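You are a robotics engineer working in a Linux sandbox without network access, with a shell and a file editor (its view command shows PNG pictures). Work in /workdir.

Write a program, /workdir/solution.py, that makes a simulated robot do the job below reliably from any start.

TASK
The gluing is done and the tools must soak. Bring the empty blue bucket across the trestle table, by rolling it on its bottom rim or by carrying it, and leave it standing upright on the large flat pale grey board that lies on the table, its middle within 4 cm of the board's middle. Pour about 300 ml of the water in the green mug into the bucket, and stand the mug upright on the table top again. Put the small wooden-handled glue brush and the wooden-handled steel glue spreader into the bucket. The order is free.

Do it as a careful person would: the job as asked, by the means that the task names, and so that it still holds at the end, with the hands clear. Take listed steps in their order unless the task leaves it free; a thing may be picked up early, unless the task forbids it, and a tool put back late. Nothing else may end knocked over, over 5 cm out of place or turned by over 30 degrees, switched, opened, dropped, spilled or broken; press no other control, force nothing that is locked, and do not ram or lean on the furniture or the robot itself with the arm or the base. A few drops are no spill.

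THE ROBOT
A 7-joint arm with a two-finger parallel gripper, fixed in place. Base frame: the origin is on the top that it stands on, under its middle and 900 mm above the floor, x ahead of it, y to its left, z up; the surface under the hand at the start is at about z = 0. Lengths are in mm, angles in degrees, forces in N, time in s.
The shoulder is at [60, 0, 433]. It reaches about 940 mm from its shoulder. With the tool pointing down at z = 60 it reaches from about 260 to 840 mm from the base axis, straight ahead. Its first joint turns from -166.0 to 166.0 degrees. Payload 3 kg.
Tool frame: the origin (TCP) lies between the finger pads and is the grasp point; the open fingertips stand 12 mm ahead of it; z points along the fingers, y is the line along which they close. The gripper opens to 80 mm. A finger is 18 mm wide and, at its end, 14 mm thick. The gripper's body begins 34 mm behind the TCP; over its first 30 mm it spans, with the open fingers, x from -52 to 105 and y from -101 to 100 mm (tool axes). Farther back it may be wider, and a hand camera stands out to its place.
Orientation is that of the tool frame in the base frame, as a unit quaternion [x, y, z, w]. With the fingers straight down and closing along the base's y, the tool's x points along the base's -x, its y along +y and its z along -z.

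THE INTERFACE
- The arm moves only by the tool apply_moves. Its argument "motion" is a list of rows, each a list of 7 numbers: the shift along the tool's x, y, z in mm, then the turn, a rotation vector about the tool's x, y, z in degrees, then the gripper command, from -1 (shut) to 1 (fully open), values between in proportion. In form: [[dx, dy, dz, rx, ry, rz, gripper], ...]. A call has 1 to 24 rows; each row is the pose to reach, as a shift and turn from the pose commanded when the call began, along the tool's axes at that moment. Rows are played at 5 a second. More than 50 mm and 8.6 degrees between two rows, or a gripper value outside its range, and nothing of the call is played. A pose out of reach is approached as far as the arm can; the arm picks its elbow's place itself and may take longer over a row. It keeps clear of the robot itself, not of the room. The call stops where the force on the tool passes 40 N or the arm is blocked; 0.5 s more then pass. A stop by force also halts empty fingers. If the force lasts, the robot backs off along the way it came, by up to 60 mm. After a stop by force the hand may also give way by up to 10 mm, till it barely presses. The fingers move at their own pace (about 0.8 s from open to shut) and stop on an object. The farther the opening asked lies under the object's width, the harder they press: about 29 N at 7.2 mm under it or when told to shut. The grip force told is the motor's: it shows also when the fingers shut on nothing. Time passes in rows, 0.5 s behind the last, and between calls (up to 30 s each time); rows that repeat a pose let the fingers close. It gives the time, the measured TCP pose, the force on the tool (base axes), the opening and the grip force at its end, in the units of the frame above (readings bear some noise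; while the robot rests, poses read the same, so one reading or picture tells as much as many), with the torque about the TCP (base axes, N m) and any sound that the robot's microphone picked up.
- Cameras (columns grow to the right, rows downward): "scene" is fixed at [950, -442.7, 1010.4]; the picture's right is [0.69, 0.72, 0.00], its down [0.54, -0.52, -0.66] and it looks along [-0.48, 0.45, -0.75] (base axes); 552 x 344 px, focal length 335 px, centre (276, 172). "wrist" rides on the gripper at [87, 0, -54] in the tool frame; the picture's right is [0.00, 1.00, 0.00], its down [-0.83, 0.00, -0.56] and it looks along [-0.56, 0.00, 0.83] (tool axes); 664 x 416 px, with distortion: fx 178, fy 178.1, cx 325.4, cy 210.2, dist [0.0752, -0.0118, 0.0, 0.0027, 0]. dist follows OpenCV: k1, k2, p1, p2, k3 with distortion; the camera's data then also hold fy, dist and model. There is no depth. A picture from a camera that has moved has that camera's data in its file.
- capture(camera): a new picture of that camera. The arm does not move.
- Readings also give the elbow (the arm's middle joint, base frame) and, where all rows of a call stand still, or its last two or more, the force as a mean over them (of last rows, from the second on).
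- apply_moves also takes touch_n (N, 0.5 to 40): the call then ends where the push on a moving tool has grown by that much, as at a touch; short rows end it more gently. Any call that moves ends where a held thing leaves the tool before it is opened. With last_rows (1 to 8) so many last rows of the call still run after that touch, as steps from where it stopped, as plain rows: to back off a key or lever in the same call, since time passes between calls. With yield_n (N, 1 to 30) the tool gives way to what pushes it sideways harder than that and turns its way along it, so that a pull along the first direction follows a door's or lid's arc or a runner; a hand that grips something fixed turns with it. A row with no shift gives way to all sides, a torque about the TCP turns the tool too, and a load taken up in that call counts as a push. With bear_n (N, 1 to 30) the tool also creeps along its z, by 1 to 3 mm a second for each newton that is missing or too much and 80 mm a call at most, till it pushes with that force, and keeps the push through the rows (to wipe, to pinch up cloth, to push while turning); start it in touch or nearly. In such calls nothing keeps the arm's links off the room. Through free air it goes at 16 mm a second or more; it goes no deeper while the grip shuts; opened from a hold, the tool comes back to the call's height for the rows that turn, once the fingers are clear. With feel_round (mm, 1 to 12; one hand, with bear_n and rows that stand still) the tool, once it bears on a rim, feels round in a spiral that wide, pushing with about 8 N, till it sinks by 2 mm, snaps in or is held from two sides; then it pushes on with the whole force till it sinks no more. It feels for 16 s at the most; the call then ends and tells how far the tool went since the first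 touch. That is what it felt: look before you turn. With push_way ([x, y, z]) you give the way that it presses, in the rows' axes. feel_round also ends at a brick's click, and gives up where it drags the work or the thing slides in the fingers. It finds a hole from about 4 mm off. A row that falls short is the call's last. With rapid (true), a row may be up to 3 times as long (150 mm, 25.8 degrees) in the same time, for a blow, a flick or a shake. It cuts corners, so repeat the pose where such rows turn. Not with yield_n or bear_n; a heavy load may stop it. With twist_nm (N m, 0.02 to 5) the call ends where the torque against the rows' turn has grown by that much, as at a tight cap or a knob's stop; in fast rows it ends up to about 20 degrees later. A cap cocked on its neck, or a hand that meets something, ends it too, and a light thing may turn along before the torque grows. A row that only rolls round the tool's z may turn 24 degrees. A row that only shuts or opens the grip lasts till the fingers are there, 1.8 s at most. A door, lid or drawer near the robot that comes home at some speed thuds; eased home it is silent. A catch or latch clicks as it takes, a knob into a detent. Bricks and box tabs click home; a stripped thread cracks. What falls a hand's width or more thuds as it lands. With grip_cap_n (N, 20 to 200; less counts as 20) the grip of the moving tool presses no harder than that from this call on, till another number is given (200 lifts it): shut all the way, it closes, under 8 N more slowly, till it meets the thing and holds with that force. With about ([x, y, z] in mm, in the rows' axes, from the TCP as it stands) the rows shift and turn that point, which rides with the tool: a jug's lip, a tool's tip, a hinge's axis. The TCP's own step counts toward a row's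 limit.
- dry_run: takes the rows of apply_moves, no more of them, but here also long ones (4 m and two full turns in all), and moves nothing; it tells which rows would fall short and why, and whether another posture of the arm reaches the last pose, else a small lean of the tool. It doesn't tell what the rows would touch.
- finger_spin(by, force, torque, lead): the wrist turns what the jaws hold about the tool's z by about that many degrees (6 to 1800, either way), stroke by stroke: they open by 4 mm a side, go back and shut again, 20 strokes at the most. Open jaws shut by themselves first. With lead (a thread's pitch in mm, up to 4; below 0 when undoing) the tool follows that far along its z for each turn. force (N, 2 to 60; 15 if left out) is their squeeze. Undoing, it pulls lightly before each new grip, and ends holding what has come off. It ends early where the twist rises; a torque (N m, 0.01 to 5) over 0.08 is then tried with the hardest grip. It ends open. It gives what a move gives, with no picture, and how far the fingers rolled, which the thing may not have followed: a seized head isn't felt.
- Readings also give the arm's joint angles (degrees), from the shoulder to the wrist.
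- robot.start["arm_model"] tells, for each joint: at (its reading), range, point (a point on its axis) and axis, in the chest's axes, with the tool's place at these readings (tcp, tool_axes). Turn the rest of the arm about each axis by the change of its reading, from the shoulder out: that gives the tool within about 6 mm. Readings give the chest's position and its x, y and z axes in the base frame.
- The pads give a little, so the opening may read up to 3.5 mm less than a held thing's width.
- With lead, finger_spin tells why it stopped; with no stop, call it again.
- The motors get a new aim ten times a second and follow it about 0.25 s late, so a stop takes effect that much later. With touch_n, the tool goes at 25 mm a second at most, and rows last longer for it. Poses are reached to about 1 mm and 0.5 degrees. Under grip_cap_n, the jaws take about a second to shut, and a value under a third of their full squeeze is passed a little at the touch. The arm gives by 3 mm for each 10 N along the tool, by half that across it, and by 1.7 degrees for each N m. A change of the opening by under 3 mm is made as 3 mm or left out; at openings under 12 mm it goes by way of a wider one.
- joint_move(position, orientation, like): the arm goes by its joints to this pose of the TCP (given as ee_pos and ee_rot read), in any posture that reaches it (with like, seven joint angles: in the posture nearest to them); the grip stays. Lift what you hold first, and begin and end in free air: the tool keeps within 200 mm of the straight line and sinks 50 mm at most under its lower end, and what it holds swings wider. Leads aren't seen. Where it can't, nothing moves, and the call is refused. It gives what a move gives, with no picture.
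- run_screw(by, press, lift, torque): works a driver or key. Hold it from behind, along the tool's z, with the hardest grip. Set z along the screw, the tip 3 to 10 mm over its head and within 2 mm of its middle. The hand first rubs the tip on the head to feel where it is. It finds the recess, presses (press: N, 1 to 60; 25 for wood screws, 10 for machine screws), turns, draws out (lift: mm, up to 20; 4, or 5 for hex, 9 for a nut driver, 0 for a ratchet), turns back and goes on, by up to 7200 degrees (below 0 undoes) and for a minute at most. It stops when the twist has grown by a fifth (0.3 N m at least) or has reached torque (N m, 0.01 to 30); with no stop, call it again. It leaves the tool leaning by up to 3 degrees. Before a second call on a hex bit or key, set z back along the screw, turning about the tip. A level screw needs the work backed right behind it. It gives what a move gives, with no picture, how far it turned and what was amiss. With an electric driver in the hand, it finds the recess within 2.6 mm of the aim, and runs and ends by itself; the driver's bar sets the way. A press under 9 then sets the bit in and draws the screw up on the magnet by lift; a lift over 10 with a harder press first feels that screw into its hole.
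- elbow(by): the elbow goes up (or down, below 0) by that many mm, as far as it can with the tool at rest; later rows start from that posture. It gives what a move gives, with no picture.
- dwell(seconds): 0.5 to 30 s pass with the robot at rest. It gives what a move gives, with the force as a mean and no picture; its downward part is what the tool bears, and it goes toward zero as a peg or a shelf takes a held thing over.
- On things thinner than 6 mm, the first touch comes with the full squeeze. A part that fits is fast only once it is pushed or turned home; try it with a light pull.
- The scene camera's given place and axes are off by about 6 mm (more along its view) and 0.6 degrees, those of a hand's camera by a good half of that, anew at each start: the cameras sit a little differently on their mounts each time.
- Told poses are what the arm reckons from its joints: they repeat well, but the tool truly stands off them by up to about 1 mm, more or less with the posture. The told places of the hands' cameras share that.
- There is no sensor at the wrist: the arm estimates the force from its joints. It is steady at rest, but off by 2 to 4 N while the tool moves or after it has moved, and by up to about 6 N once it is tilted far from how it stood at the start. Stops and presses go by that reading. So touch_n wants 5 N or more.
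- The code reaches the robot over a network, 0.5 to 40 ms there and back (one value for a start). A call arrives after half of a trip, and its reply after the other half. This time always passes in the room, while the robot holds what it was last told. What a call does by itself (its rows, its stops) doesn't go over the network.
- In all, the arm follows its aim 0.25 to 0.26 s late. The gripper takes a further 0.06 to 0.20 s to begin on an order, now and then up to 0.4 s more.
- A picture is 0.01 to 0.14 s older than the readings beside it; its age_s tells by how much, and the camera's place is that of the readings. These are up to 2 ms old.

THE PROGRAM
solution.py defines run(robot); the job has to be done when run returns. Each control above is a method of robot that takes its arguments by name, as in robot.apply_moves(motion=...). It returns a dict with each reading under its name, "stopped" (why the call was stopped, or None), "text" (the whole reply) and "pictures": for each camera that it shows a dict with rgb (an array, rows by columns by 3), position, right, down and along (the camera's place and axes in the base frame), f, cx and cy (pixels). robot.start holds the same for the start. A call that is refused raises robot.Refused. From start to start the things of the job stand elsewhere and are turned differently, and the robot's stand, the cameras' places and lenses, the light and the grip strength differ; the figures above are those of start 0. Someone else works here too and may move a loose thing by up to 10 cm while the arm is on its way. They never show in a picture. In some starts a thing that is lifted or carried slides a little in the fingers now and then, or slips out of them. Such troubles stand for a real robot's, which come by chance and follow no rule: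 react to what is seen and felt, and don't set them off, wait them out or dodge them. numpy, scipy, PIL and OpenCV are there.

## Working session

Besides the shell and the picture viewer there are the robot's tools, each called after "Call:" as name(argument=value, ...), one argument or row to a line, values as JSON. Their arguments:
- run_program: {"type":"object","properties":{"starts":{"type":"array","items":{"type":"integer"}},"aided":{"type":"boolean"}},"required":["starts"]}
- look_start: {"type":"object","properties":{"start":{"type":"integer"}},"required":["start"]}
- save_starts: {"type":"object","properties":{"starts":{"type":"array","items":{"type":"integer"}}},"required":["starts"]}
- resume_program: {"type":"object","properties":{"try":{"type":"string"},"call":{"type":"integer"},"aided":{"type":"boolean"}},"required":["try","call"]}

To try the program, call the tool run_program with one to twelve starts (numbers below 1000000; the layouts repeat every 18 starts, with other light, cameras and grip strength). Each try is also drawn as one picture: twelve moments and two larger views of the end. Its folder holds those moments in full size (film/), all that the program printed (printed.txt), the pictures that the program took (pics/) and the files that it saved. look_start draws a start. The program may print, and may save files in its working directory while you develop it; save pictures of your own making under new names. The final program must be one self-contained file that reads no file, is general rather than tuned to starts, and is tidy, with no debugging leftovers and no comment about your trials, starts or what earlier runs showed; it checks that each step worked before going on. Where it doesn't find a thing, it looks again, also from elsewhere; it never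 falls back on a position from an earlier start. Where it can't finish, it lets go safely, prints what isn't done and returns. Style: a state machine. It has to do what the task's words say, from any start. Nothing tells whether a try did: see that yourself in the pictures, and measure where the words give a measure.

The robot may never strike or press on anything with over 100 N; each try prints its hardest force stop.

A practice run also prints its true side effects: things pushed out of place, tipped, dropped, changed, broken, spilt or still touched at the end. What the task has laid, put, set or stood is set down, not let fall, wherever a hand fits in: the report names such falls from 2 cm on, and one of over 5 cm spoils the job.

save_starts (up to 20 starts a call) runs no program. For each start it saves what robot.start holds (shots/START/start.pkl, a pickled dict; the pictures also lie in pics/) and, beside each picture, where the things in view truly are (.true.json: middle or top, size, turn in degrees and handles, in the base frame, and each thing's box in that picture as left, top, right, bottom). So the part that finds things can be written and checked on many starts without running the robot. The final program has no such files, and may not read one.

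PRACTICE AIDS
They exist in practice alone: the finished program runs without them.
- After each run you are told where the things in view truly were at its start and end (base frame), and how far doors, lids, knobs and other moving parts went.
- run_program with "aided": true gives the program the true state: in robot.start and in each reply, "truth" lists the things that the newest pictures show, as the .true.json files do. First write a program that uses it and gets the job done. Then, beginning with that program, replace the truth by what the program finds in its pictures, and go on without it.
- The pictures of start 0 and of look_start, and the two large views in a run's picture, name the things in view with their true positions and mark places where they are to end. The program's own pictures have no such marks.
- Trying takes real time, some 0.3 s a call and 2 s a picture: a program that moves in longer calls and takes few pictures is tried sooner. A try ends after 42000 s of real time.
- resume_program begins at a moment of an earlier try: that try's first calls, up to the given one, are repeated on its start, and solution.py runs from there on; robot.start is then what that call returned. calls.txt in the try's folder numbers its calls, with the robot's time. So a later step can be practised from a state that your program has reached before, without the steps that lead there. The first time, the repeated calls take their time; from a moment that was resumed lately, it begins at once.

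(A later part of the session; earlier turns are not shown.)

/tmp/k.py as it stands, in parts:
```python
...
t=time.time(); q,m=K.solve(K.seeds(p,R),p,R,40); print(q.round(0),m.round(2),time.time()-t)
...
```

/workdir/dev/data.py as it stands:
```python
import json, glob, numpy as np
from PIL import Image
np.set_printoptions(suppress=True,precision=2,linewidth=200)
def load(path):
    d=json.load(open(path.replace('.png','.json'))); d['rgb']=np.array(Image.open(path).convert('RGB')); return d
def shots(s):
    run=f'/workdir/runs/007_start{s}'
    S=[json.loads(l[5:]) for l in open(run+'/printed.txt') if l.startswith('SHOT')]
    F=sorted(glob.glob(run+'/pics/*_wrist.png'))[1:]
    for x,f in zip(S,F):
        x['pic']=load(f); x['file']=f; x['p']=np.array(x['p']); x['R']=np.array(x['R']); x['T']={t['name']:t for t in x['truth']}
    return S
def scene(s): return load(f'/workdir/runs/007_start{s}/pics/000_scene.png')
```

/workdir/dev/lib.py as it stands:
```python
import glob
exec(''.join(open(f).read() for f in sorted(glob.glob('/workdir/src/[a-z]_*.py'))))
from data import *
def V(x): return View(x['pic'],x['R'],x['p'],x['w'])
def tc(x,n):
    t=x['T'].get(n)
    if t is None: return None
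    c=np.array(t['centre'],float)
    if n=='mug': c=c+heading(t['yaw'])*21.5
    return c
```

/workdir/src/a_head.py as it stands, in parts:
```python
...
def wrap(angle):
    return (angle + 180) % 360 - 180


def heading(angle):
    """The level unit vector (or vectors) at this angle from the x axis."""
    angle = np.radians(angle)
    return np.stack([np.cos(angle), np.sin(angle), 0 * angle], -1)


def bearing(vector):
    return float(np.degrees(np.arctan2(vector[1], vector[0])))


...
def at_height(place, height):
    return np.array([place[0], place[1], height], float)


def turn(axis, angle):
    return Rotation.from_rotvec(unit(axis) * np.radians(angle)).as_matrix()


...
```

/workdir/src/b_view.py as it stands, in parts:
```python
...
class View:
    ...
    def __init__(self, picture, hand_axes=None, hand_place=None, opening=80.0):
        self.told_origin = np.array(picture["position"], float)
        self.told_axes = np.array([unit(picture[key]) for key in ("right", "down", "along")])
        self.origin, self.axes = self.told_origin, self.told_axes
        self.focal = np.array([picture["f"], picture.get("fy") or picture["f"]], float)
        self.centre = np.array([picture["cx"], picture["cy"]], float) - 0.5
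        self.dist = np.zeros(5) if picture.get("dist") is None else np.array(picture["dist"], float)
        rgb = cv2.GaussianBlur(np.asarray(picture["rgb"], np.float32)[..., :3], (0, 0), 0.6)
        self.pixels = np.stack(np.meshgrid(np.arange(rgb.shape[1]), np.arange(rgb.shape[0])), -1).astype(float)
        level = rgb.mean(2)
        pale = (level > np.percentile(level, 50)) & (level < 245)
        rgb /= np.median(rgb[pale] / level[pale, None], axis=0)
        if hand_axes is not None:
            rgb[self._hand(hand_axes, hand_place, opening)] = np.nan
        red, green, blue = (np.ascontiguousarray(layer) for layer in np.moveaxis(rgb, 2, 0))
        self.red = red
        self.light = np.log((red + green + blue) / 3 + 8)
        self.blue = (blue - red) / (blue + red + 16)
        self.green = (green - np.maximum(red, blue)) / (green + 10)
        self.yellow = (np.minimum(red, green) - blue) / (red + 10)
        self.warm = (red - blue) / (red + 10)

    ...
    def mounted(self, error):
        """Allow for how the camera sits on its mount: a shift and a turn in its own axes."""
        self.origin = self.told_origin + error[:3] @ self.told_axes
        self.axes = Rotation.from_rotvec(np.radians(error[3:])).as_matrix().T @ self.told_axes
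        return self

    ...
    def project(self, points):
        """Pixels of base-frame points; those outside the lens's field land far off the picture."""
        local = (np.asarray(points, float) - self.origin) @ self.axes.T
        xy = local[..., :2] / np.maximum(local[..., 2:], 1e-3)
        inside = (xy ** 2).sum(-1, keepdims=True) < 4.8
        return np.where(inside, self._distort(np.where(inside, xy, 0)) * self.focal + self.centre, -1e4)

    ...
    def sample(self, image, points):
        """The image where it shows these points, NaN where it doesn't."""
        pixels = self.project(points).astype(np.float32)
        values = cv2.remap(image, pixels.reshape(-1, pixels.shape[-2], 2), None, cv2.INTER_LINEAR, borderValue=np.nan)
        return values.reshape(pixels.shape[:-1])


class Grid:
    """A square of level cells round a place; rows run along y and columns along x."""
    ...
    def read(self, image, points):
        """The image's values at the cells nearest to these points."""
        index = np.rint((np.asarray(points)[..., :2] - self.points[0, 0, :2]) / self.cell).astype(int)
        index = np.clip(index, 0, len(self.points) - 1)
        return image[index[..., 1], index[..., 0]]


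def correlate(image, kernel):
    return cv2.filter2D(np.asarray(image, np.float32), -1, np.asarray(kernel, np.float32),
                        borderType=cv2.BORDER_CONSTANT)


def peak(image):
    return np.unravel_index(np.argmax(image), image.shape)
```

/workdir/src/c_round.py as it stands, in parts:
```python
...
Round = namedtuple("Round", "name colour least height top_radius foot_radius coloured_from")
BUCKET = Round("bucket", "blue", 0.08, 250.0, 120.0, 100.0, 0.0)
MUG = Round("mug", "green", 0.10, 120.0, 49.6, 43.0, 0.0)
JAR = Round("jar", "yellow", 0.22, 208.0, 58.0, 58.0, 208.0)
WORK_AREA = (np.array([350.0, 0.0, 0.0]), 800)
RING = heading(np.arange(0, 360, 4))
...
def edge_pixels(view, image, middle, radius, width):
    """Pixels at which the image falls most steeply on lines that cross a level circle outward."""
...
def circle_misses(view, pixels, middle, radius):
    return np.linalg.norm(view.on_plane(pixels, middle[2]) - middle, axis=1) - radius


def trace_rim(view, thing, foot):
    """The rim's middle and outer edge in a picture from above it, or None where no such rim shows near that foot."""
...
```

View /tmp/m.png

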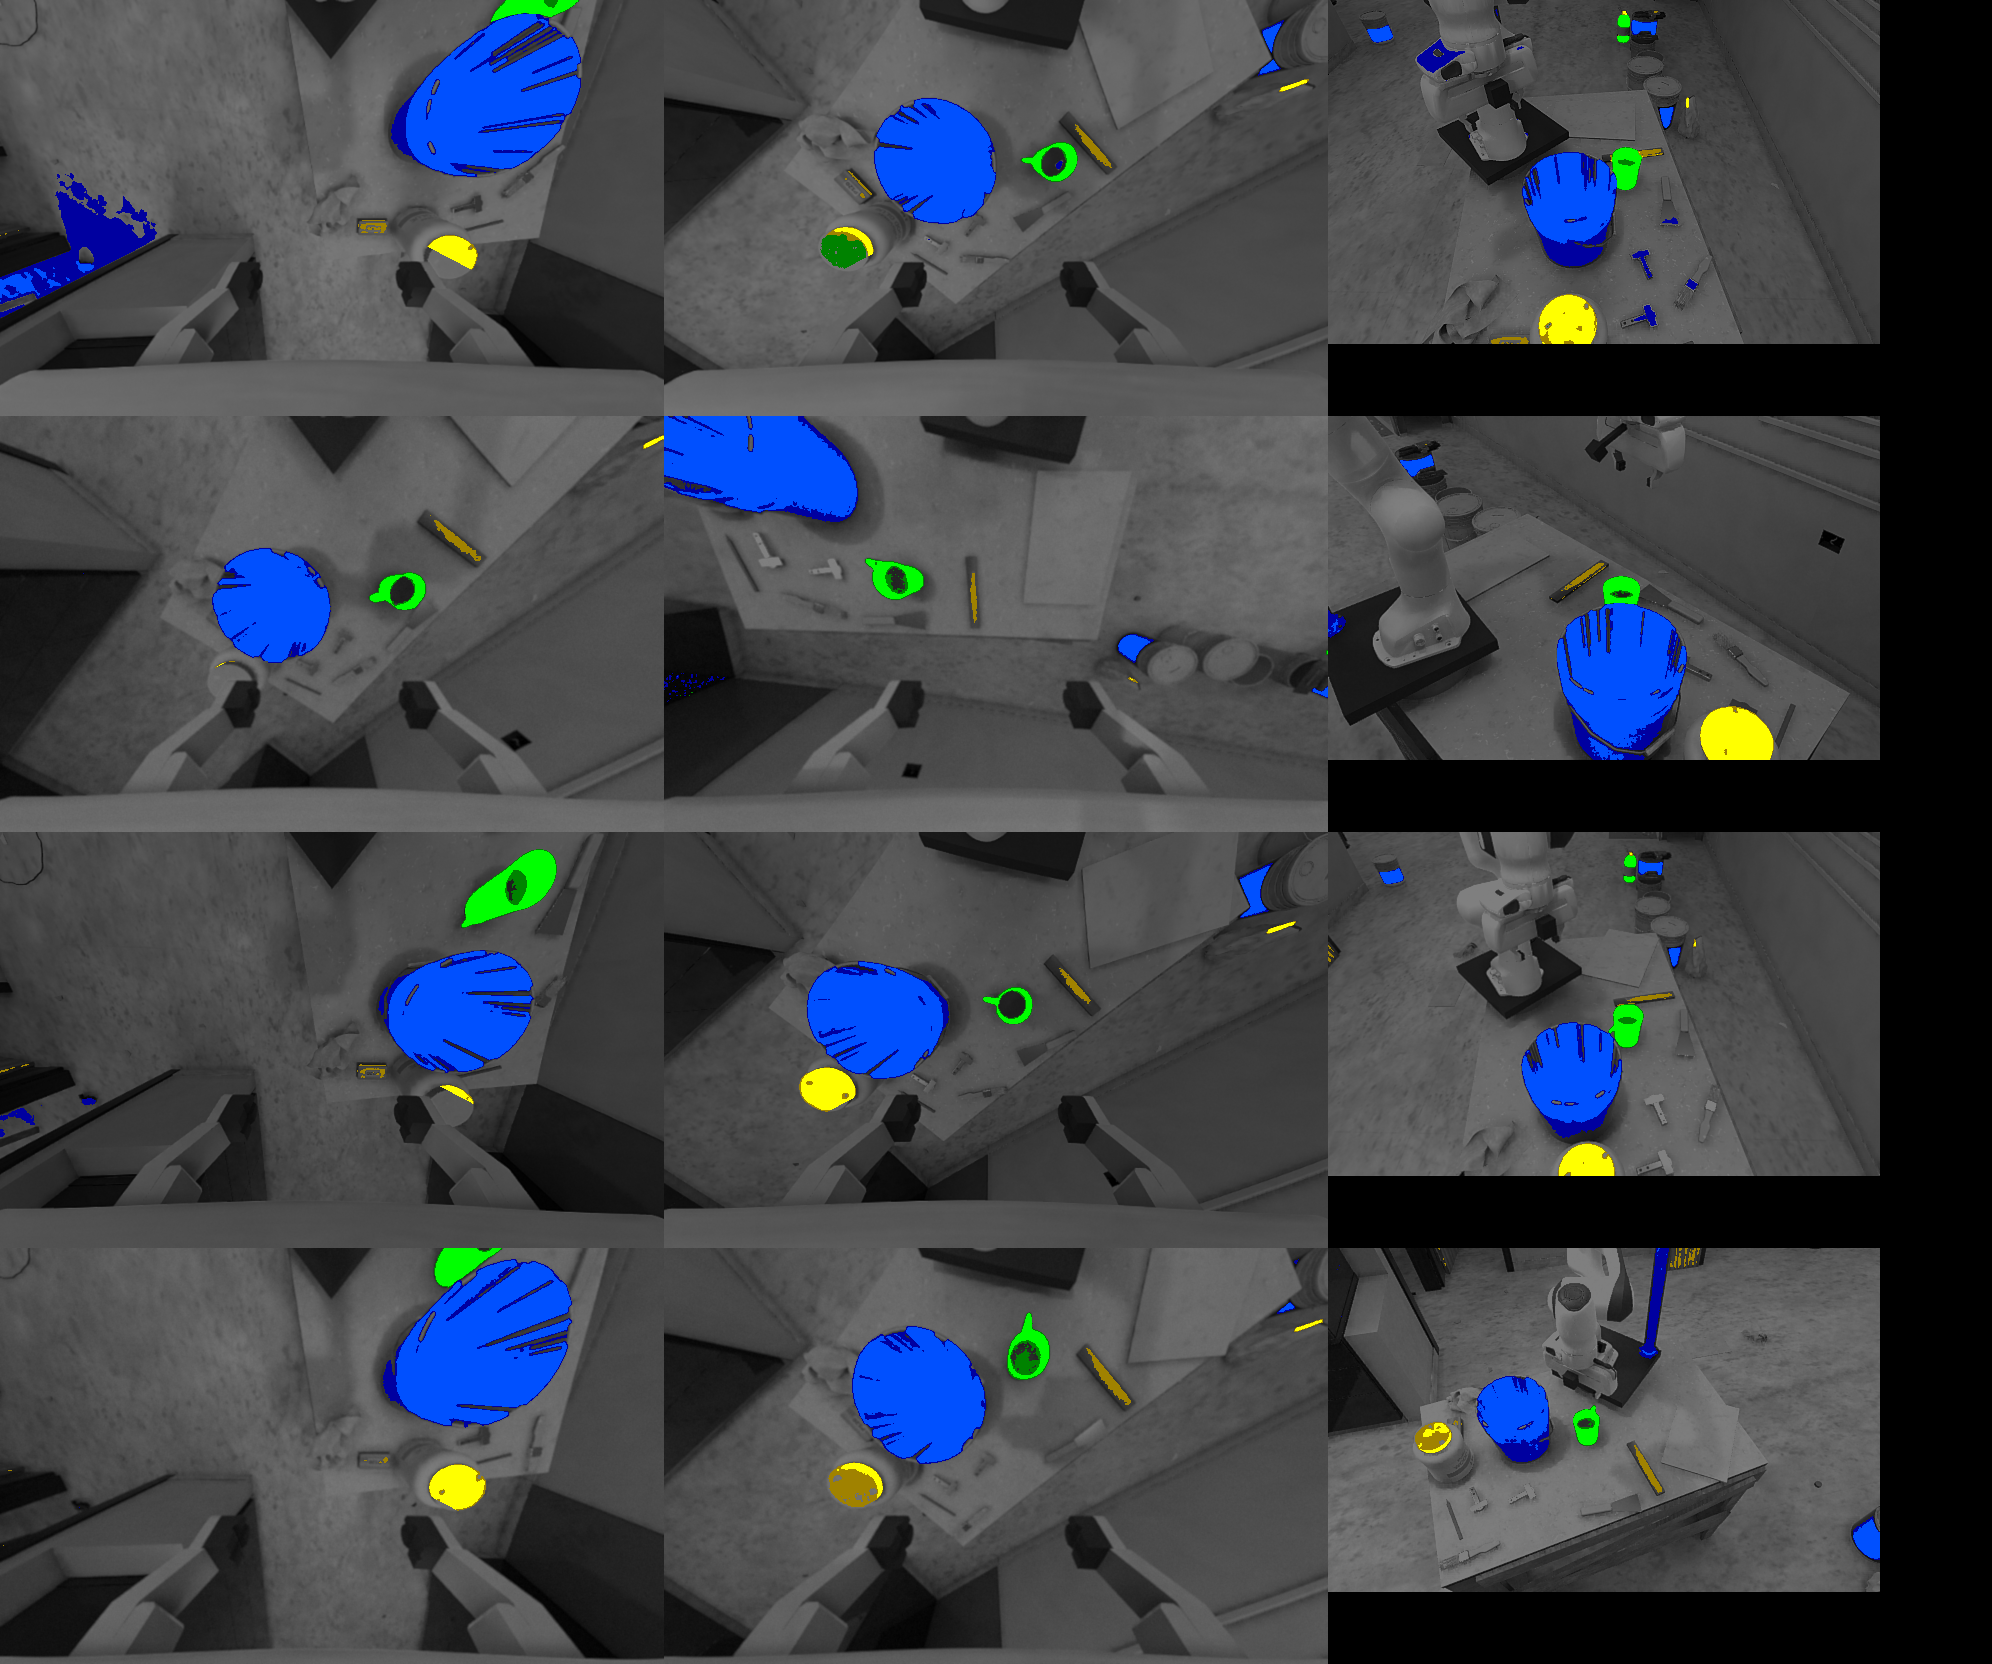

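```bash
cd /workdir/src && python - <<'EOF'
s=open('b_view.py').read()
s=s.replace("self.yellow = (np.minimum(red, green) - blue) / (red + 10)","self.yellow = (np.minimum(1.15 * red, green) - blue) / (green + 10)")
open('b_view.py','w').write(s)
s=open('c_round.py').read()
s=s.replace('"green", 0.10','"green", 0.15')
s+='''
def fit_mount(views, rims, middle):
    """The hand camera's error on its mount and the bucket's middle, from its rim seen with the hand turned about."""
    spread = np.array([3.0, 3.0, 6.0, 0.35, 0.35, 0.35])

    def misses(x):
        rim = at_height(x[6:], middle[2])
        parts = [circle_misses(view.mounted(x[:6]), pixels, rim, BUCKET.top_radius) for view, pixels in zip(views, rims)]
        return np.concatenate(parts + [x[:6] / spread * 2.0])

    return least_squares(misses, np.r_[np.zeros(6), middle[:2]], loss="soft_l1", f_scale=2.0).x[:6]

'''
open('c_round.py','w').write(s)
EOF
cd ../dev; cat > t4.py <<'EOF'
from lib import *
import pickle
M={}
ims=[]
for s in range(18,27):
    S=shots(s); xs=S[5:8]; vs=[V(x) for x in xs]; c=tc(xs[0],'washing bucket')*[1,1,0]
    tr=[trace_rim(v,BUCKET,c+[9,-8,0]) for v in vs]
    if any(t is None for t in tr): print(s,tr); continue
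    rad=[np.median(circle_misses(v,t[1],t[0],0)) for v,t in zip(vs,tr)]
    e=fit_mount(vs,[t[1] for t in tr],tr[0][0]); M[s]=e
    tr2=[trace_rim(v.mounted(e),BUCKET,c) for v in vs]
    print(s,[len(t[1]) for t in tr],*[(t[0]-c)[:2].round(1) for t in tr],np.array(rad),'mount',e,*[(t[0]-c)[:2].round(1) for t in tr2], np.std(circle_misses(vs[0],tr2[0][1],tr2[0][0],120)).round(2))
    im=xs[0]['pic']['rgb'].copy(); im=cv2.resize(im[20:260,200:460],None,fx=2.5,fy=2.5,interpolation=cv2.INTER_CUBIC)
    for p in tr2[0][1]: cv2.circle(im,tuple(np.rint((p-[200,20]+.5)*2.5-.5).astype(int)),1,(255,0,0),-1)
    ims.append(im)
pickle.dump(M,open('/tmp/M.pkl','wb'))
Image.fromarray(np.vstack([np.hstack(ims[i:i+3]) for i in (0,3)])).save('/tmp/m.png')
EOF
python t4.py
```

```text
18 [69, 70, 65] [-1.6  0.3] [ 0.8 -4.5] [3.6 0. ] [117.5  117.81 117.37] mount [ 1.86  2.27 -3.93 -0.01  0.16  0.07] [ 1.  -1.4] [ 0.9 -1.4] [ 0.9 -1.4] 0.84
19 [70, 69, 69] [2.9 0.1] [-0.1  1.1] [-0.3 -1.5] [119.36 119.66 120.01] mount [-0.24  1.41 -0.44  0.33 -0.27 -0.15] [1.1 0.1] [ 0.6 -0.5] [0.5 0. ] 1.14
20 [70, 68, 60] [ 3.2 -0.8] [-2.   3.8] [-3.5 -3.4] [123.43 123.37 123.32] mount [-3.18 -0.5   6.56  0.2  -0.15 -0.04] [-0.7 -0.1] [-0.6  0. ] [-0.9 -0.2] 0.9
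21 [71, 72, 64] [ 2.  -1.3] [0.6 2.8] [-3.1 -0.7] [120.96 121.65 120.94] mount [-2.11  0.41  2.65  0.19 -0.12 -0.03] [-0.1  0.6] [0.  0.1] [-0.4  0.1] 1.03
22 [72, 71, 66] [-0.8 -2.2] [ 3.4 -0.3] [-0.6  2.5] [121.68 121.74 121.17] mount [ 1.41 -1.03  2.    0.3   0.03 -0.01] [0.8 0.1] [ 0.7 -0.1] [0.6 0. ] 0.61
23 [68, 70, 72] [-0.1  1.7] [-1.5 -0.1] [ 0.7 -0.9] [121.13 121.37 120.81] mount [-0.78  1.28  3.02  0.13  0.08  0.08] [-0.4  0.4] [-0.2  0.4] [-0.3  0.1] 0.7
24 [66, 69, 66] [-5.2  1.5] [ 0.5 -6.5] [4.1 2.1] [121.53 121.75 121.22] mount [ 3.06  0.52  3.78 -0.01  0.38  0.14] [-0.2 -0.7] [ 0.1 -1.1] [-0.4 -1. ] 0.7
25 [71, 70, 66] [1.1 1.1] [-0.9 -0.7] [ 1.5 -1.8] [119.04 119.25 119.09] mount [-0.37  1.68 -0.86  0.01 -0.03 -0.01] [ 0.5 -0.3] [ 0.6 -0.5] [ 0.5 -0.6] 1.03
26 [69, 66, 59] [0.2 5.8] [-3.  -3.3] [ 6.  -1.1] [124.62 124.7  124.6 ] mount [-0.11  2.62 11.91  0.1   0.08  0.05] [1.2 0.6] [0.9 0.3] [0.9 0.7] 0.89
```

View /tmp/m.png

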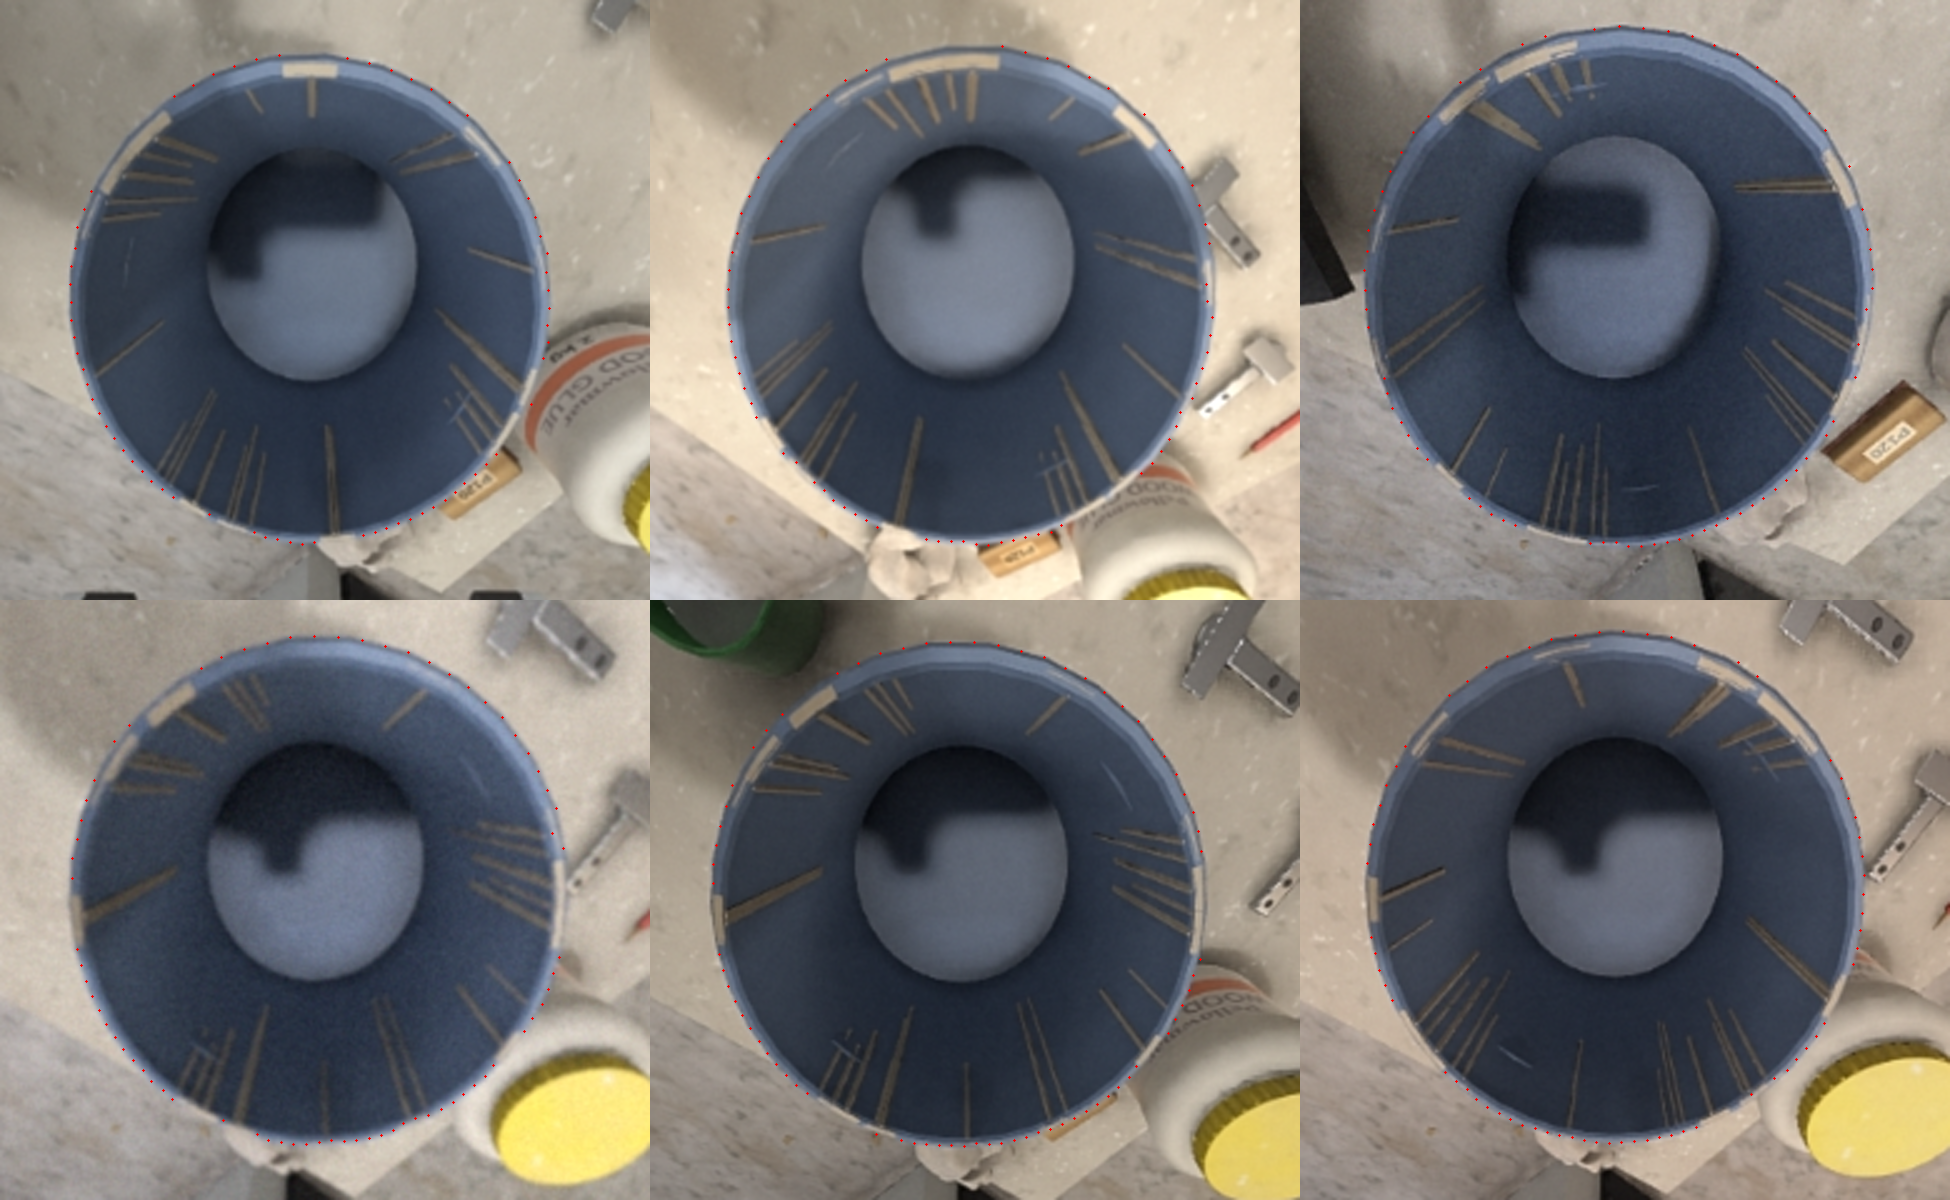

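```bash
cd /workdir/dev; cat > t5.py <<'EOF'
from lib import *
import pickle
M=pickle.load(open('/tmp/M.pkl','rb'))
ims=[]
def joint(vs,px,x0):
    def res(x): return np.concatenate([circle_misses(v,p,x[:3],x[3]) for v,p in zip(vs,px)])
    f=least_squares(res,x0,loss='cauchy',f_scale=0.4); return f.x,np.median(abs(f.fun))
for s in range(18,27):
    S=shots(s); xs=S[8:10]; vs=[V(x).mounted(M[s]) for x in xs]; c=tc(xs[0],'mug')*[1,1,0]
    tr=[trace_rim(v,MUG,c+[5,-4,0]) for v in vs]
    if any(t is None for t in tr): print(s,[t is None for t in tr]); continue
    rad=[np.median(circle_misses(v,t[1],t[0],0)) for v,t in zip(vs,tr)]
    r=joint(vs,[t[1] for t in tr],[*tr[0][0],50])
    pw=[];zs=[]
    for v,t in zip(vs,tr):
        m=t[0]
        best=max(np.arange(5,110,1.),key=lambda z:np.nanmean(v.sample(v.green,at_height(m,z)+RING*(46.6-.057*(120-z)+2))-v.sample(v.green,at_height(m,z)+RING*(46.6-.057*(120-z)-2))))
        zs.append(best); pw.append(edge_pixels(v,-v.green,at_height(m,best),46.6-.057*(120-best),4))
    w=joint(vs,pw,[*tr[0][0][:2],zs[0],45])
    print(s,[len(t[1]) for t in tr],*[(t[0]-c)[:2].round(1) for t in tr],np.array(rad),'rim',r[0][2:],'water',zs,w[0][2:],[len(p) for p in pw],round(w[1],2), xs[0]['pic']['position'][2])
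    v=vs[0]; u=np.rint(v.project(tr[0][0][None]))[0].astype(int)-[100,80]
    im=xs[0]['pic']['rgb'].copy(); im=cv2.resize(im[u[1]:u[1]+160,u[0]:u[0]+200],None,fx=3.2,fy=3.2,interpolation=cv2.INTER_CUBIC)
    for p in np.r_[tr[0][1],pw[0]]: cv2.circle(im,tuple(np.rint((p-u+.5)*3.2-.5).astype(int)),1,(255,0,0),-1)
    ims.append(im)
ims+= [ims[0]*0]*9
Image.fromarray(np.vstack([np.hstack(ims[i:i+3]) for i in (0,3,6)])).save('/tmp/m.png')
EOF
python t5.py
```

```text
18 [73, 72] [ 1.  -2.2] [ 1.  -0.4] [48.49 48.7 ] rim [116.87  49.65] water [np.float64(71.0), np.float64(71.0)] [69.22 44.18] [88, 87] 0.17 260.4
19 [71, 73] [0.5 0.1] [0.2 2.1] [48.45 48.4 ] rim [116.86  49.57] water [np.float64(72.0), np.float64(74.0)] [70.71 44.36] [86, 85] 0.28 259.7
20 [69, 72] [0.3 0.4] [-0.1  1.6] [48.57 48.67] rim [117.93  49.41] water [np.float64(73.0), np.float64(74.0)] [72.96 44.05] [84, 86] 0.13 259.8
21 [73, 75] [ 0.1 -0.8] [0.3 0.7] [48.57 48.52] rim [117.43  49.46] water [np.float64(75.0), np.float64(75.0)] [73.72 44.24] [84, 86] 0.2 259.7
22 [85, 88] [ 0.6 -0.6] [ 0.9 -0.1] [48.8  48.77] rim [115.43  49.91] water [np.float64(72.0), np.float64(71.0)] [68.38 44.26] [90, 90] 0.22 323.2
23 [72, 74] [ 1.2 -0.5] [0.1 0.9] [48.59 48.63] rim [116.99  49.7 ] water [np.float64(71.0), np.float64(71.0)] [69.42 43.98] [85, 87] 0.24 258.9
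24 [73, 73] [ 0.9 -0.3] [0.8 1.3] [48.42 48.83] rim [117.08  49.68] water [np.float64(73.0), np.float64(74.0)] [71.4  44.35] [87, 85] 0.18 258.9
25 [72, 72] [ 1.3 -1.3] [ 1.1 -0.1] [48.65 48.75] rim [117.94  49.43] water [np.float64(78.0), np.float64(77.0)] [76.44 44.33] [85, 86] 0.19 259.4
26 [81, 71] [ 0.9 -0. ] [0.5 1.1] [48.61 48.87] rim [117.85  49.44] water [np.float64(72.0), np.float64(71.0)] [69.75 44.2 ] [90, 85] 0.19 302.1
```

View /tmp/m.png

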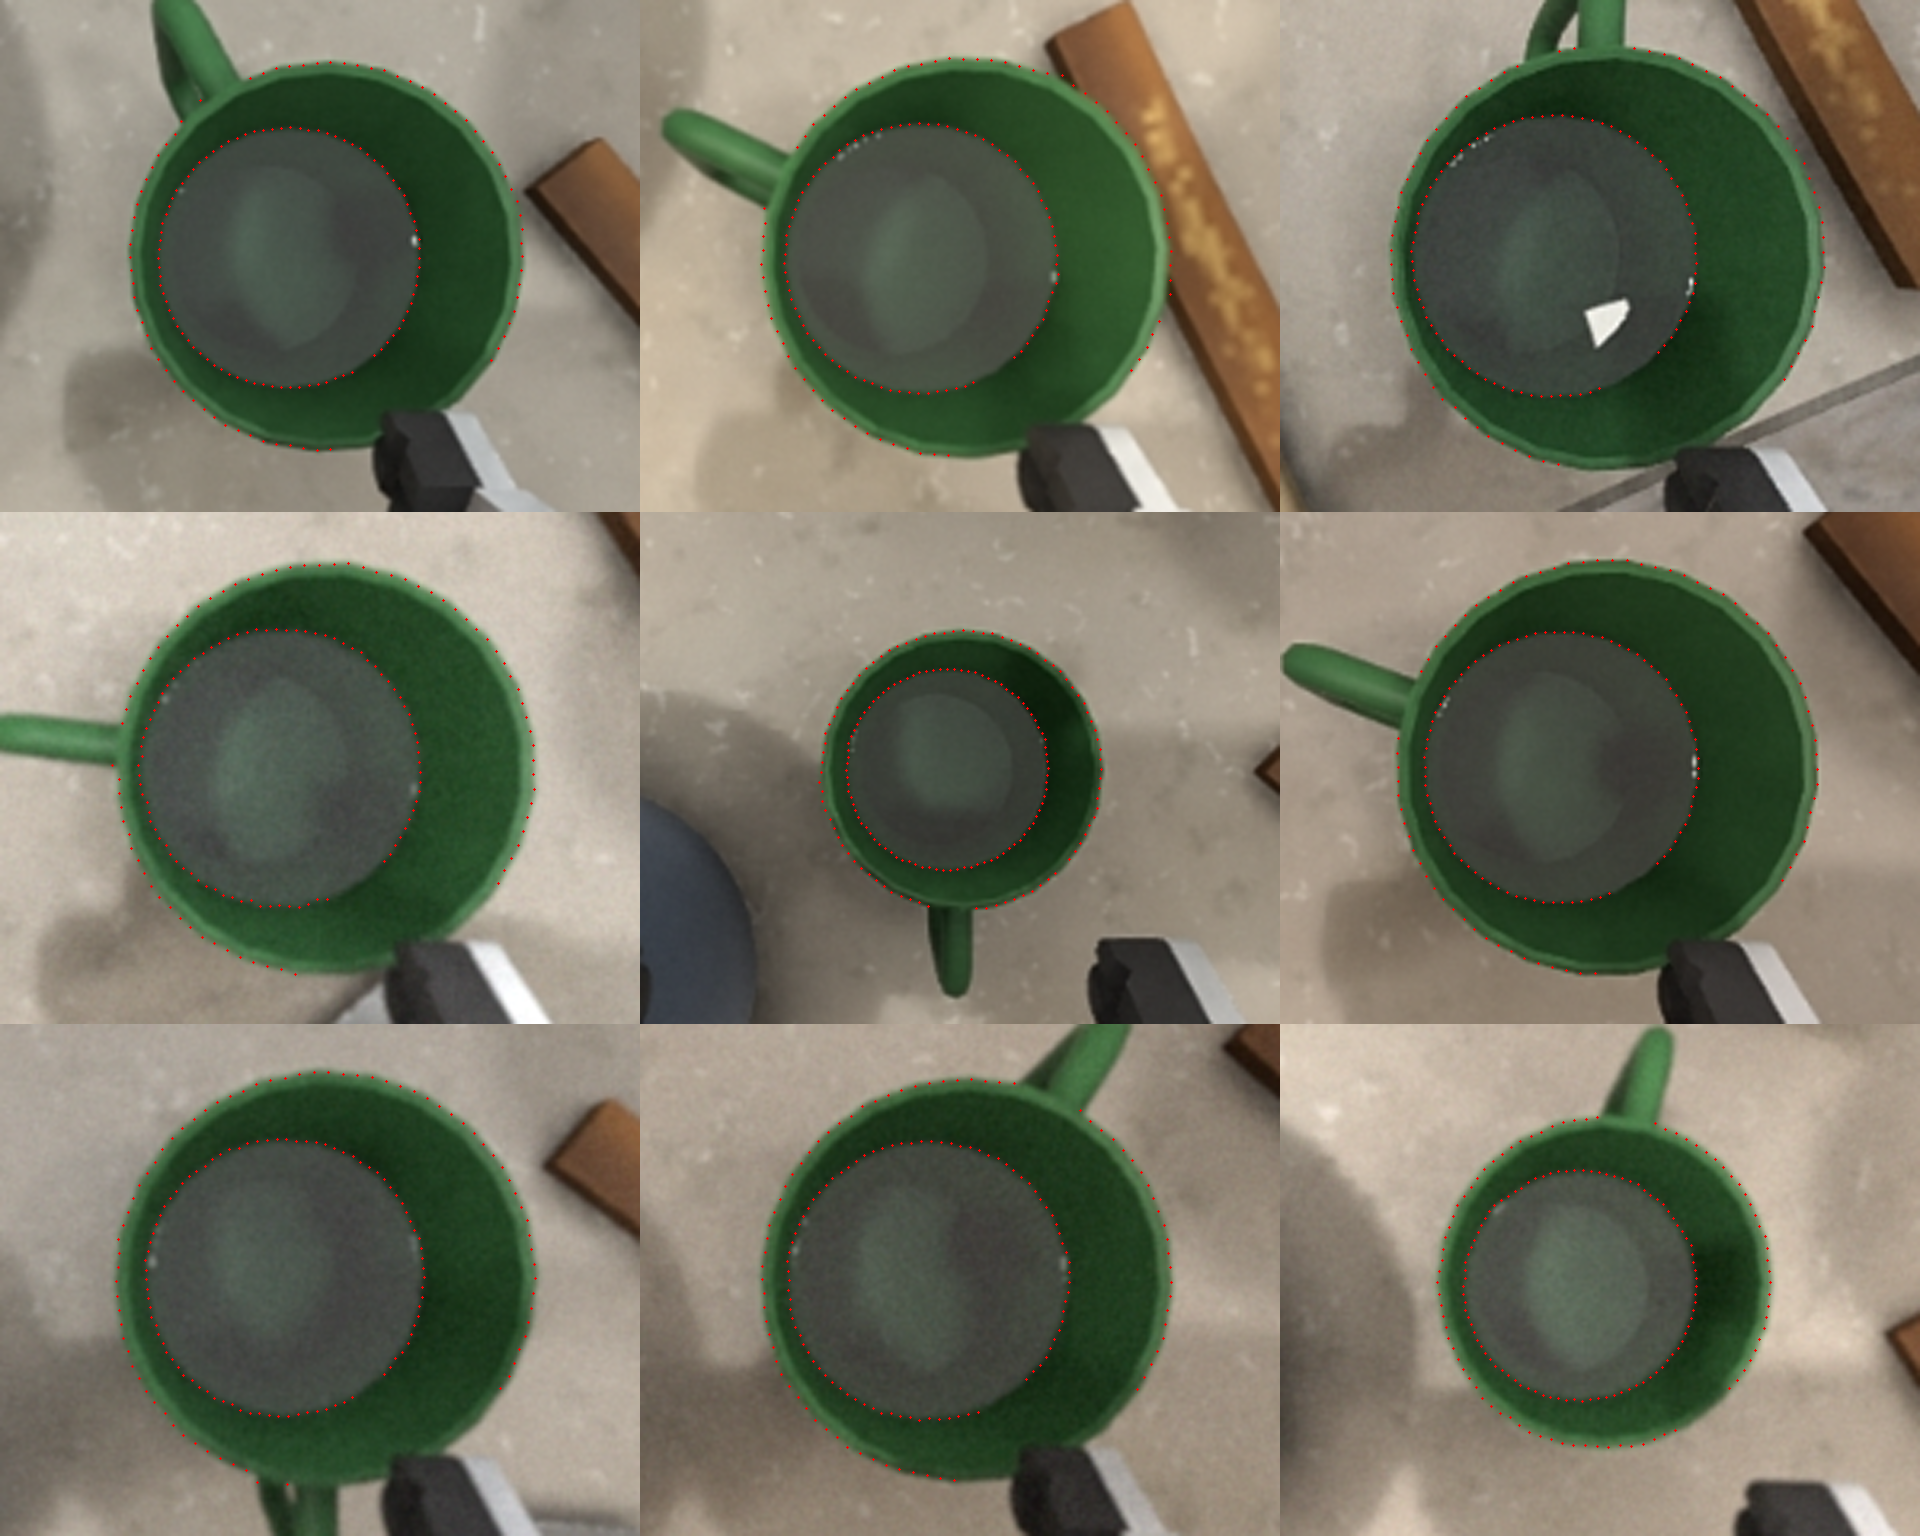

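```bash
cd /workdir/src && sed -i 's/250.0, 120.0, 100.0, 0.0)/250.0, 121.5, 100.0, 0.0)/' c_round.py && cat > d_mug.py <<'EOF'

# ---------------------------------------------------------------- the mug and its water

MUG_FLOOR = 3.0


def mug_bore(height):
    """The mug's inner radius at this height over its foot."""
    return 46.6 - 0.057 * (MUG.height - height)


def water_held(level, tilt=0.0):
    """Millilitres under a water surface that meets the wall at this height on the side to which the mug tilts."""
    heights = np.linspace(MUG_FLOOR, level, 200)
    bore = mug_bore(heights)
    shore = np.clip((mug_bore(level) - (level - heights) / np.tan(np.radians(max(tilt, 1e-3)))) / bore, -1, 1)
    areas = bore ** 2 * (np.arccos(shore) - shore * np.sqrt(1 - shore ** 2))
    return float(areas.mean() * (level - MUG_FLOOR) / 1000)


def handle_bearing(views, foot):
    """The way in which the mug's handle points, or None."""
    points = foot + UP * 100 + RING[:, None] * np.array([62.0, 70.0, 78.0])[:, None]
    shown = np.hstack([view.sample(view.green, points) for view in views])
    share = (shown > MUG.least).sum(1) / np.maximum(np.isfinite(shown).sum(1), 3)
    share = ndimage.gaussian_filter1d(share, 1.5, mode="wrap")
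    return bearing(RING[np.argmax(share)]) if share.max() > 0.3 else None


def water_in_mug(view, rim, pixels):
    """Millilitres in the mug, from how much smaller the water's edge shows than the rim in a picture from above."""
    rim = least_squares(lambda x: circle_misses(view, pixels, x, MUG.top_radius), rim, loss="soft_l1", f_scale=0.5).x
    levels = np.arange(MUG_FLOOR, MUG.height - 10, 0.5)[:, None, None]
    middles = rim + UP * (levels - MUG.height)
    outside, inside = (view.sample(view.green, middles + RING * (mug_bore(levels) + gap)) for gap in (1.2, -1.2))
    contrast = ndimage.gaussian_filter1d(np.nan_to_num(outside - inside).mean(1), 2)
    return water_held(levels[np.argmax(contrast), 0, 0]) if contrast.max() > 0.04 else None

EOF
cat > e_board.py <<'EOF'

# ---------------------------------------------------------------- the board

BOARD_SIZE = (250.0, 360.0)
BOARD_TOP = 8.0
Board = namedtuple("Board", "middle yaw")


def pale_surface(view):
    """The picture's lightness where it shows something pale and plain in colour, NaN elsewhere."""
    other = (view.blue > BUCKET.least) | (view.green > MUG.least) | (view.warm > 0.25)
    other |= view.light < np.nanpercentile(view.light, 75) - 0.9
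    return np.where(ndimage.binary_dilation(other, iterations=2), np.nan, view.light).astype(np.float32)


def side_evidence(layers, length):
    """For each cell, how clearly an edge of this length (in cells) runs through it along the columns, from 0 to 1."""
    piece = np.ones((length // 5, 1)) / (length // 5)
    edge = seen = 0
    for layer in layers:
        slope = np.gradient(layer, axis=1)
        known = correlate(np.isfinite(slope), piece) > 0.99
        step = ndimage.maximum_filter1d(np.abs(correlate(np.nan_to_num(slope), piece)), 3, axis=1)
        edge, seen = edge + known * step ** 2 / (step ** 2 + 0.012 ** 2), seen + known
    whole = np.ones((length - len(piece), 1)) / (length - len(piece))
    return correlate(edge, whole), correlate(seen, whole)


def find_board(views, middle=WORK_AREA[0], reach=WORK_AREA[1]):
    """The board's pose: a rectangle of its size with edges all round and none inside."""
    grid = Grid(middle, reach, 4)
    flats = [view.sample(pale_surface(view), grid.at(BOARD_TOP / 2)) for view in views]
    size = len(grid.points)
    width, length = (int(round(side / grid.cell / 2)) for side in BOARD_SIZE)
    best = (0.0, None)
    for yaw in range(0, 180, 2):
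        warp = cv2.getRotationMatrix2D((size // 2, size // 2), yaw, 1.0)
        layers = [cv2.warpAffine(flat, warp, (size, size), borderValue=np.nan) for flat in flats]
        long_edge, long_seen = side_evidence(layers, 2 * length)
        short_edge, short_seen = (part.T for part in side_evidence([layer.T for layer in layers], 2 * width))
        long_side, short_side = (long_edge + 0.1) / (long_seen + 0.3), (short_edge + 0.1) / (short_seen + 0.3)
        sides = [np.roll(long_side, width, 1), np.roll(long_side, -width, 1),
                 np.roll(short_side, length, 0), np.roll(short_side, -length, 0)]
        inner = cv2.blur(long_side, (2 * width - 12, 1)) + cv2.blur(short_side, (1, 2 * length - 12))
        score = np.prod(sides, 0) ** 0.25 - inner / 2
        if score.max() > best[0]:
            row, column = peak(score)
            offset = turn(UP, yaw) @ np.array([column - size // 2, row - size // 2, 0.0]) * grid.cell
            best = (score.max(), Board(at_height(middle + offset, BOARD_TOP), yaw))
    return best

EOF
cd ../dev; python t4.py | cut -c1-250; cat > t6.py <<'EOF'
from lib import *
import pickle,time
M=pickle.load(open('/tmp/M.pkl','rb'))
print([round(water_held(120,t)) for t in (0,45,60,63,68,72,75,78)],water_held(75))
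for s in range(18,27):
    S=shots(s); xs=S[8:10]; vs=[V(x).mounted(M[s]) for x in xs]; c=tc(xs[0],'mug')*[1,1,0]
    tr=[trace_rim(v,MUG,c+[5,-4,0]) for v in vs]
    print(s,[round(np.median(circle_misses(v,t[1],t[0],0)),1) for v,t in zip(vs,tr)],[round(water_in_mug(v,*t)) for v,t in zip(vs,tr)],wrap(handle_bearing(vs,tr[0][0]*[1,1,0])-180-xs[0]['T']['mug']['yaw']),end=' ')
    for sel in (S[:3],S[3:5],S[2:3]):
        t=time.time(); sc,b=find_board([V(x).mounted(M[s]) for x in sel]); T=S[3]['T']['board offcut']
        print('|',round(float(sc),2),(b.middle-T['centre'])[:2].round(),wrap(2*(b.yaw-T['yaw']))/2,round(time.time()-t,1),end=' ')
    print()
EOF
python t6.py
```

```text
18 [68, 69, 68] [-1.6  0.3] [ 0.8 -4.5] [3.6 0. ] [117.54 117.75 117.37] mount [ 1.9   3.18 -6.82  0.05  0.15  0.06] [ 1.  -1.3] [ 0.8 -1.5] [ 1.  -1.4] 0.86
19 [70, 69, 69] [3. 0.] [-0.1  1.1] [-0.4 -1.5] [119.4  119.7  120.01] mount [-0.29  1.94 -3.37  0.3  -0.27 -0.14] [1.1 0.1] [ 0.7 -0.6] [0.6 0.1] 1.15
20 [70, 68, 62] [ 3.3 -0.8] [-2.   3.9] [-3.5 -3.4] [123.44 123.39 123.38] mount [-3.2   0.13  3.73  0.2  -0.16 -0.04] [-0.8 -0.1] [-0.6 -0. ] [-0.9 -0.1] 0.92
21 [71, 72, 63] [ 2.  -1.3] [0.6 2.8] [-3.1 -0.7] [121.03 121.63 120.88] mount [-2.11  1.06 -0.24  0.18 -0.13 -0.04] [-0.1  0.6] [-0.   0.1] [-0.4  0.1] 0.96
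22 [72, 71, 66] [-0.8 -2.2] [ 3.4 -0.3] [-0.6  2.5] [121.73 121.79 121.19] mount [ 1.44 -0.48 -0.89  0.27  0.03 -0.01] [0.8 0.1] [ 0.7 -0.1] [0.6 0. ] 0.61
23 [68, 70, 72] [-0.1  1.7] [-1.5 -0.1] [ 0.7 -0.9] [121.08 121.31 120.82] mount [-0.76  1.91  0.14  0.12  0.08  0.07] [-0.4  0.4] [-0.2  0.4] [-0.3  0. ] 0.72
24 [66, 68, 67] [-5.2  1.5] [ 0.6 -6.6] [4.2 2.1] [121.45 121.88 121.24] mount [ 2.89  1.11  0.93 -0.02  0.43  0.15] [-0.2 -0.7] [ 0.  -1.1] [-0.4 -1. ] 0.69
25 [71, 70, 66] [1.1 1.2] [-0.9 -0.6] [ 1.5 -1.9] [119.03 119.15 119.01] mount [-0.44  2.41 -3.81  0.01 -0.02  0.  ] [ 0.5 -0.3] [ 0.6 -0.5] [ 0.5 -0.6] 1.01
26 [68, 66, 64] [0.1 5.8] [-3.  -3.3] [ 5.9 -1.1] [124.63 124.8  124.74] mount [-0.02  3.27  9.25  0.11  0.06  0.03] [1.2 0.7] [0.9 0.1] [1.  0.6] 0.89
[685, 396, 223, 186, 131, 92, 65, 42] 396.81208027973605
18 [np.float64(49.5), np.float64(49.7)] [388, 385] -2.0 | 0.7 [-0.  3.] -1.0 1.5 | 0.72 [ 1. -0.] -1.0 1.0 | 0.67 [-0.  3.] -1.0 0.7 
19 [np.float64(49.4), np.float64(49.4)] [394, 400] 1.0 | 0.67 [-4.  1.] 0.0 1.5 | 0.73 [-1.  4.] 0.0 1.1 | 0.65 [-1.  4.] 0.0 0.7 
20 [np.float64(49.6), np.float64(49.7)] [397, 400] -1.0 | 0.69 [-3. -5.] -1.0 1.6 | 0.74 [ 1. -7.] -1.0 1.1 | 0.66 [-3. -5.] -1.0 0.7 
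21 [np.float64(49.6), np.float64(49.6)] [406, 412] -3.0 | 0.73 [5. 1.] 0.0 1.5 | 0.72 [5. 1.] 0.0 1.1 | 0.63 [4. 5.] 0.0 0.7 
22 [np.float64(49.5), np.float64(49.5)] [394, 388] -1.0 | 0.7 [3. 5.] 2.0 1.5 | 0.72 [ 2. -2.] 0.0 1.1 | 0.66 [-3.  4.] 0.0 0.7 
23 [np.float64(49.6), np.float64(49.7)] [382, 385] 0.0 | 0.73 [-1.  2.] -1.0 1.5 | 0.74 [-3. -3.] -1.0 1.1 | 0.68 [-5.  0.] -1.0 0.7 
24 [np.float64(49.5), np.float64(49.8)] [397, 397] 1.0 | 0.72 [2. 3.] 0.0 1.5 | 0.73 [-1.  0.] 0.0 1.0 | 0.66 [-1.  6.] 0.0 0.7 
25 [np.float64(49.7), np.float64(49.8)] [424, 421] 2.0 | 0.64 [-4.  3.] -2.0 1.5 | 0.69 [-4.  3.] -2.0 1.0 | 0.63 [-2.  6.] 0.0 0.7 
26 [np.float64(49.4), np.float64(49.9)] [391, 382] 1.0 | 0.68 [4. 5.] 0.0 1.5 | 0.69 [ 5. -3.] 0.0 1.1 | 0.65 [4. 5.] 0.0 0.8 
```

```bash
cd /workdir/dev; cat > t7.py <<'EOF'
from lib import *
import pickle,time
M=pickle.load(open('/tmp/M.pkl','rb'))
rows=[]
for s in range(18,27):
    S=shots(s); row=[]
    for k,n,z in ((10,'glue spreader',12),(11,'glue brush',10)):
        x=S[k]; v=V(x).mounted(M[s]); t=x['T'].get(n) or S[1]['T'][n]; h=heading(t['yaw']); side=heading(t['yaw']+90)
        a,b=np.meshgrid(np.arange(-125,125,.5),np.arange(-45,45,.5)); P=at_height(t['centre'],z)+a[...,None]*h+b[...,None]*side
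        rgb=np.stack([v.sample(x['pic']['rgb'][...,c].astype(np.float32),P) for c in range(3)],-1)
        w=v.sample(v.warm,P); w=np.stack([128+w*500]*3,-1)
        row+= [rgb,w]
    rows.append(np.hstack(row))
Image.fromarray(np.clip(np.nan_to_num(np.vstack(rows)),0,255).astype(np.uint8)).save('/tmp/m.png')
EOF
python t7.py
```

```text
(no output)
```

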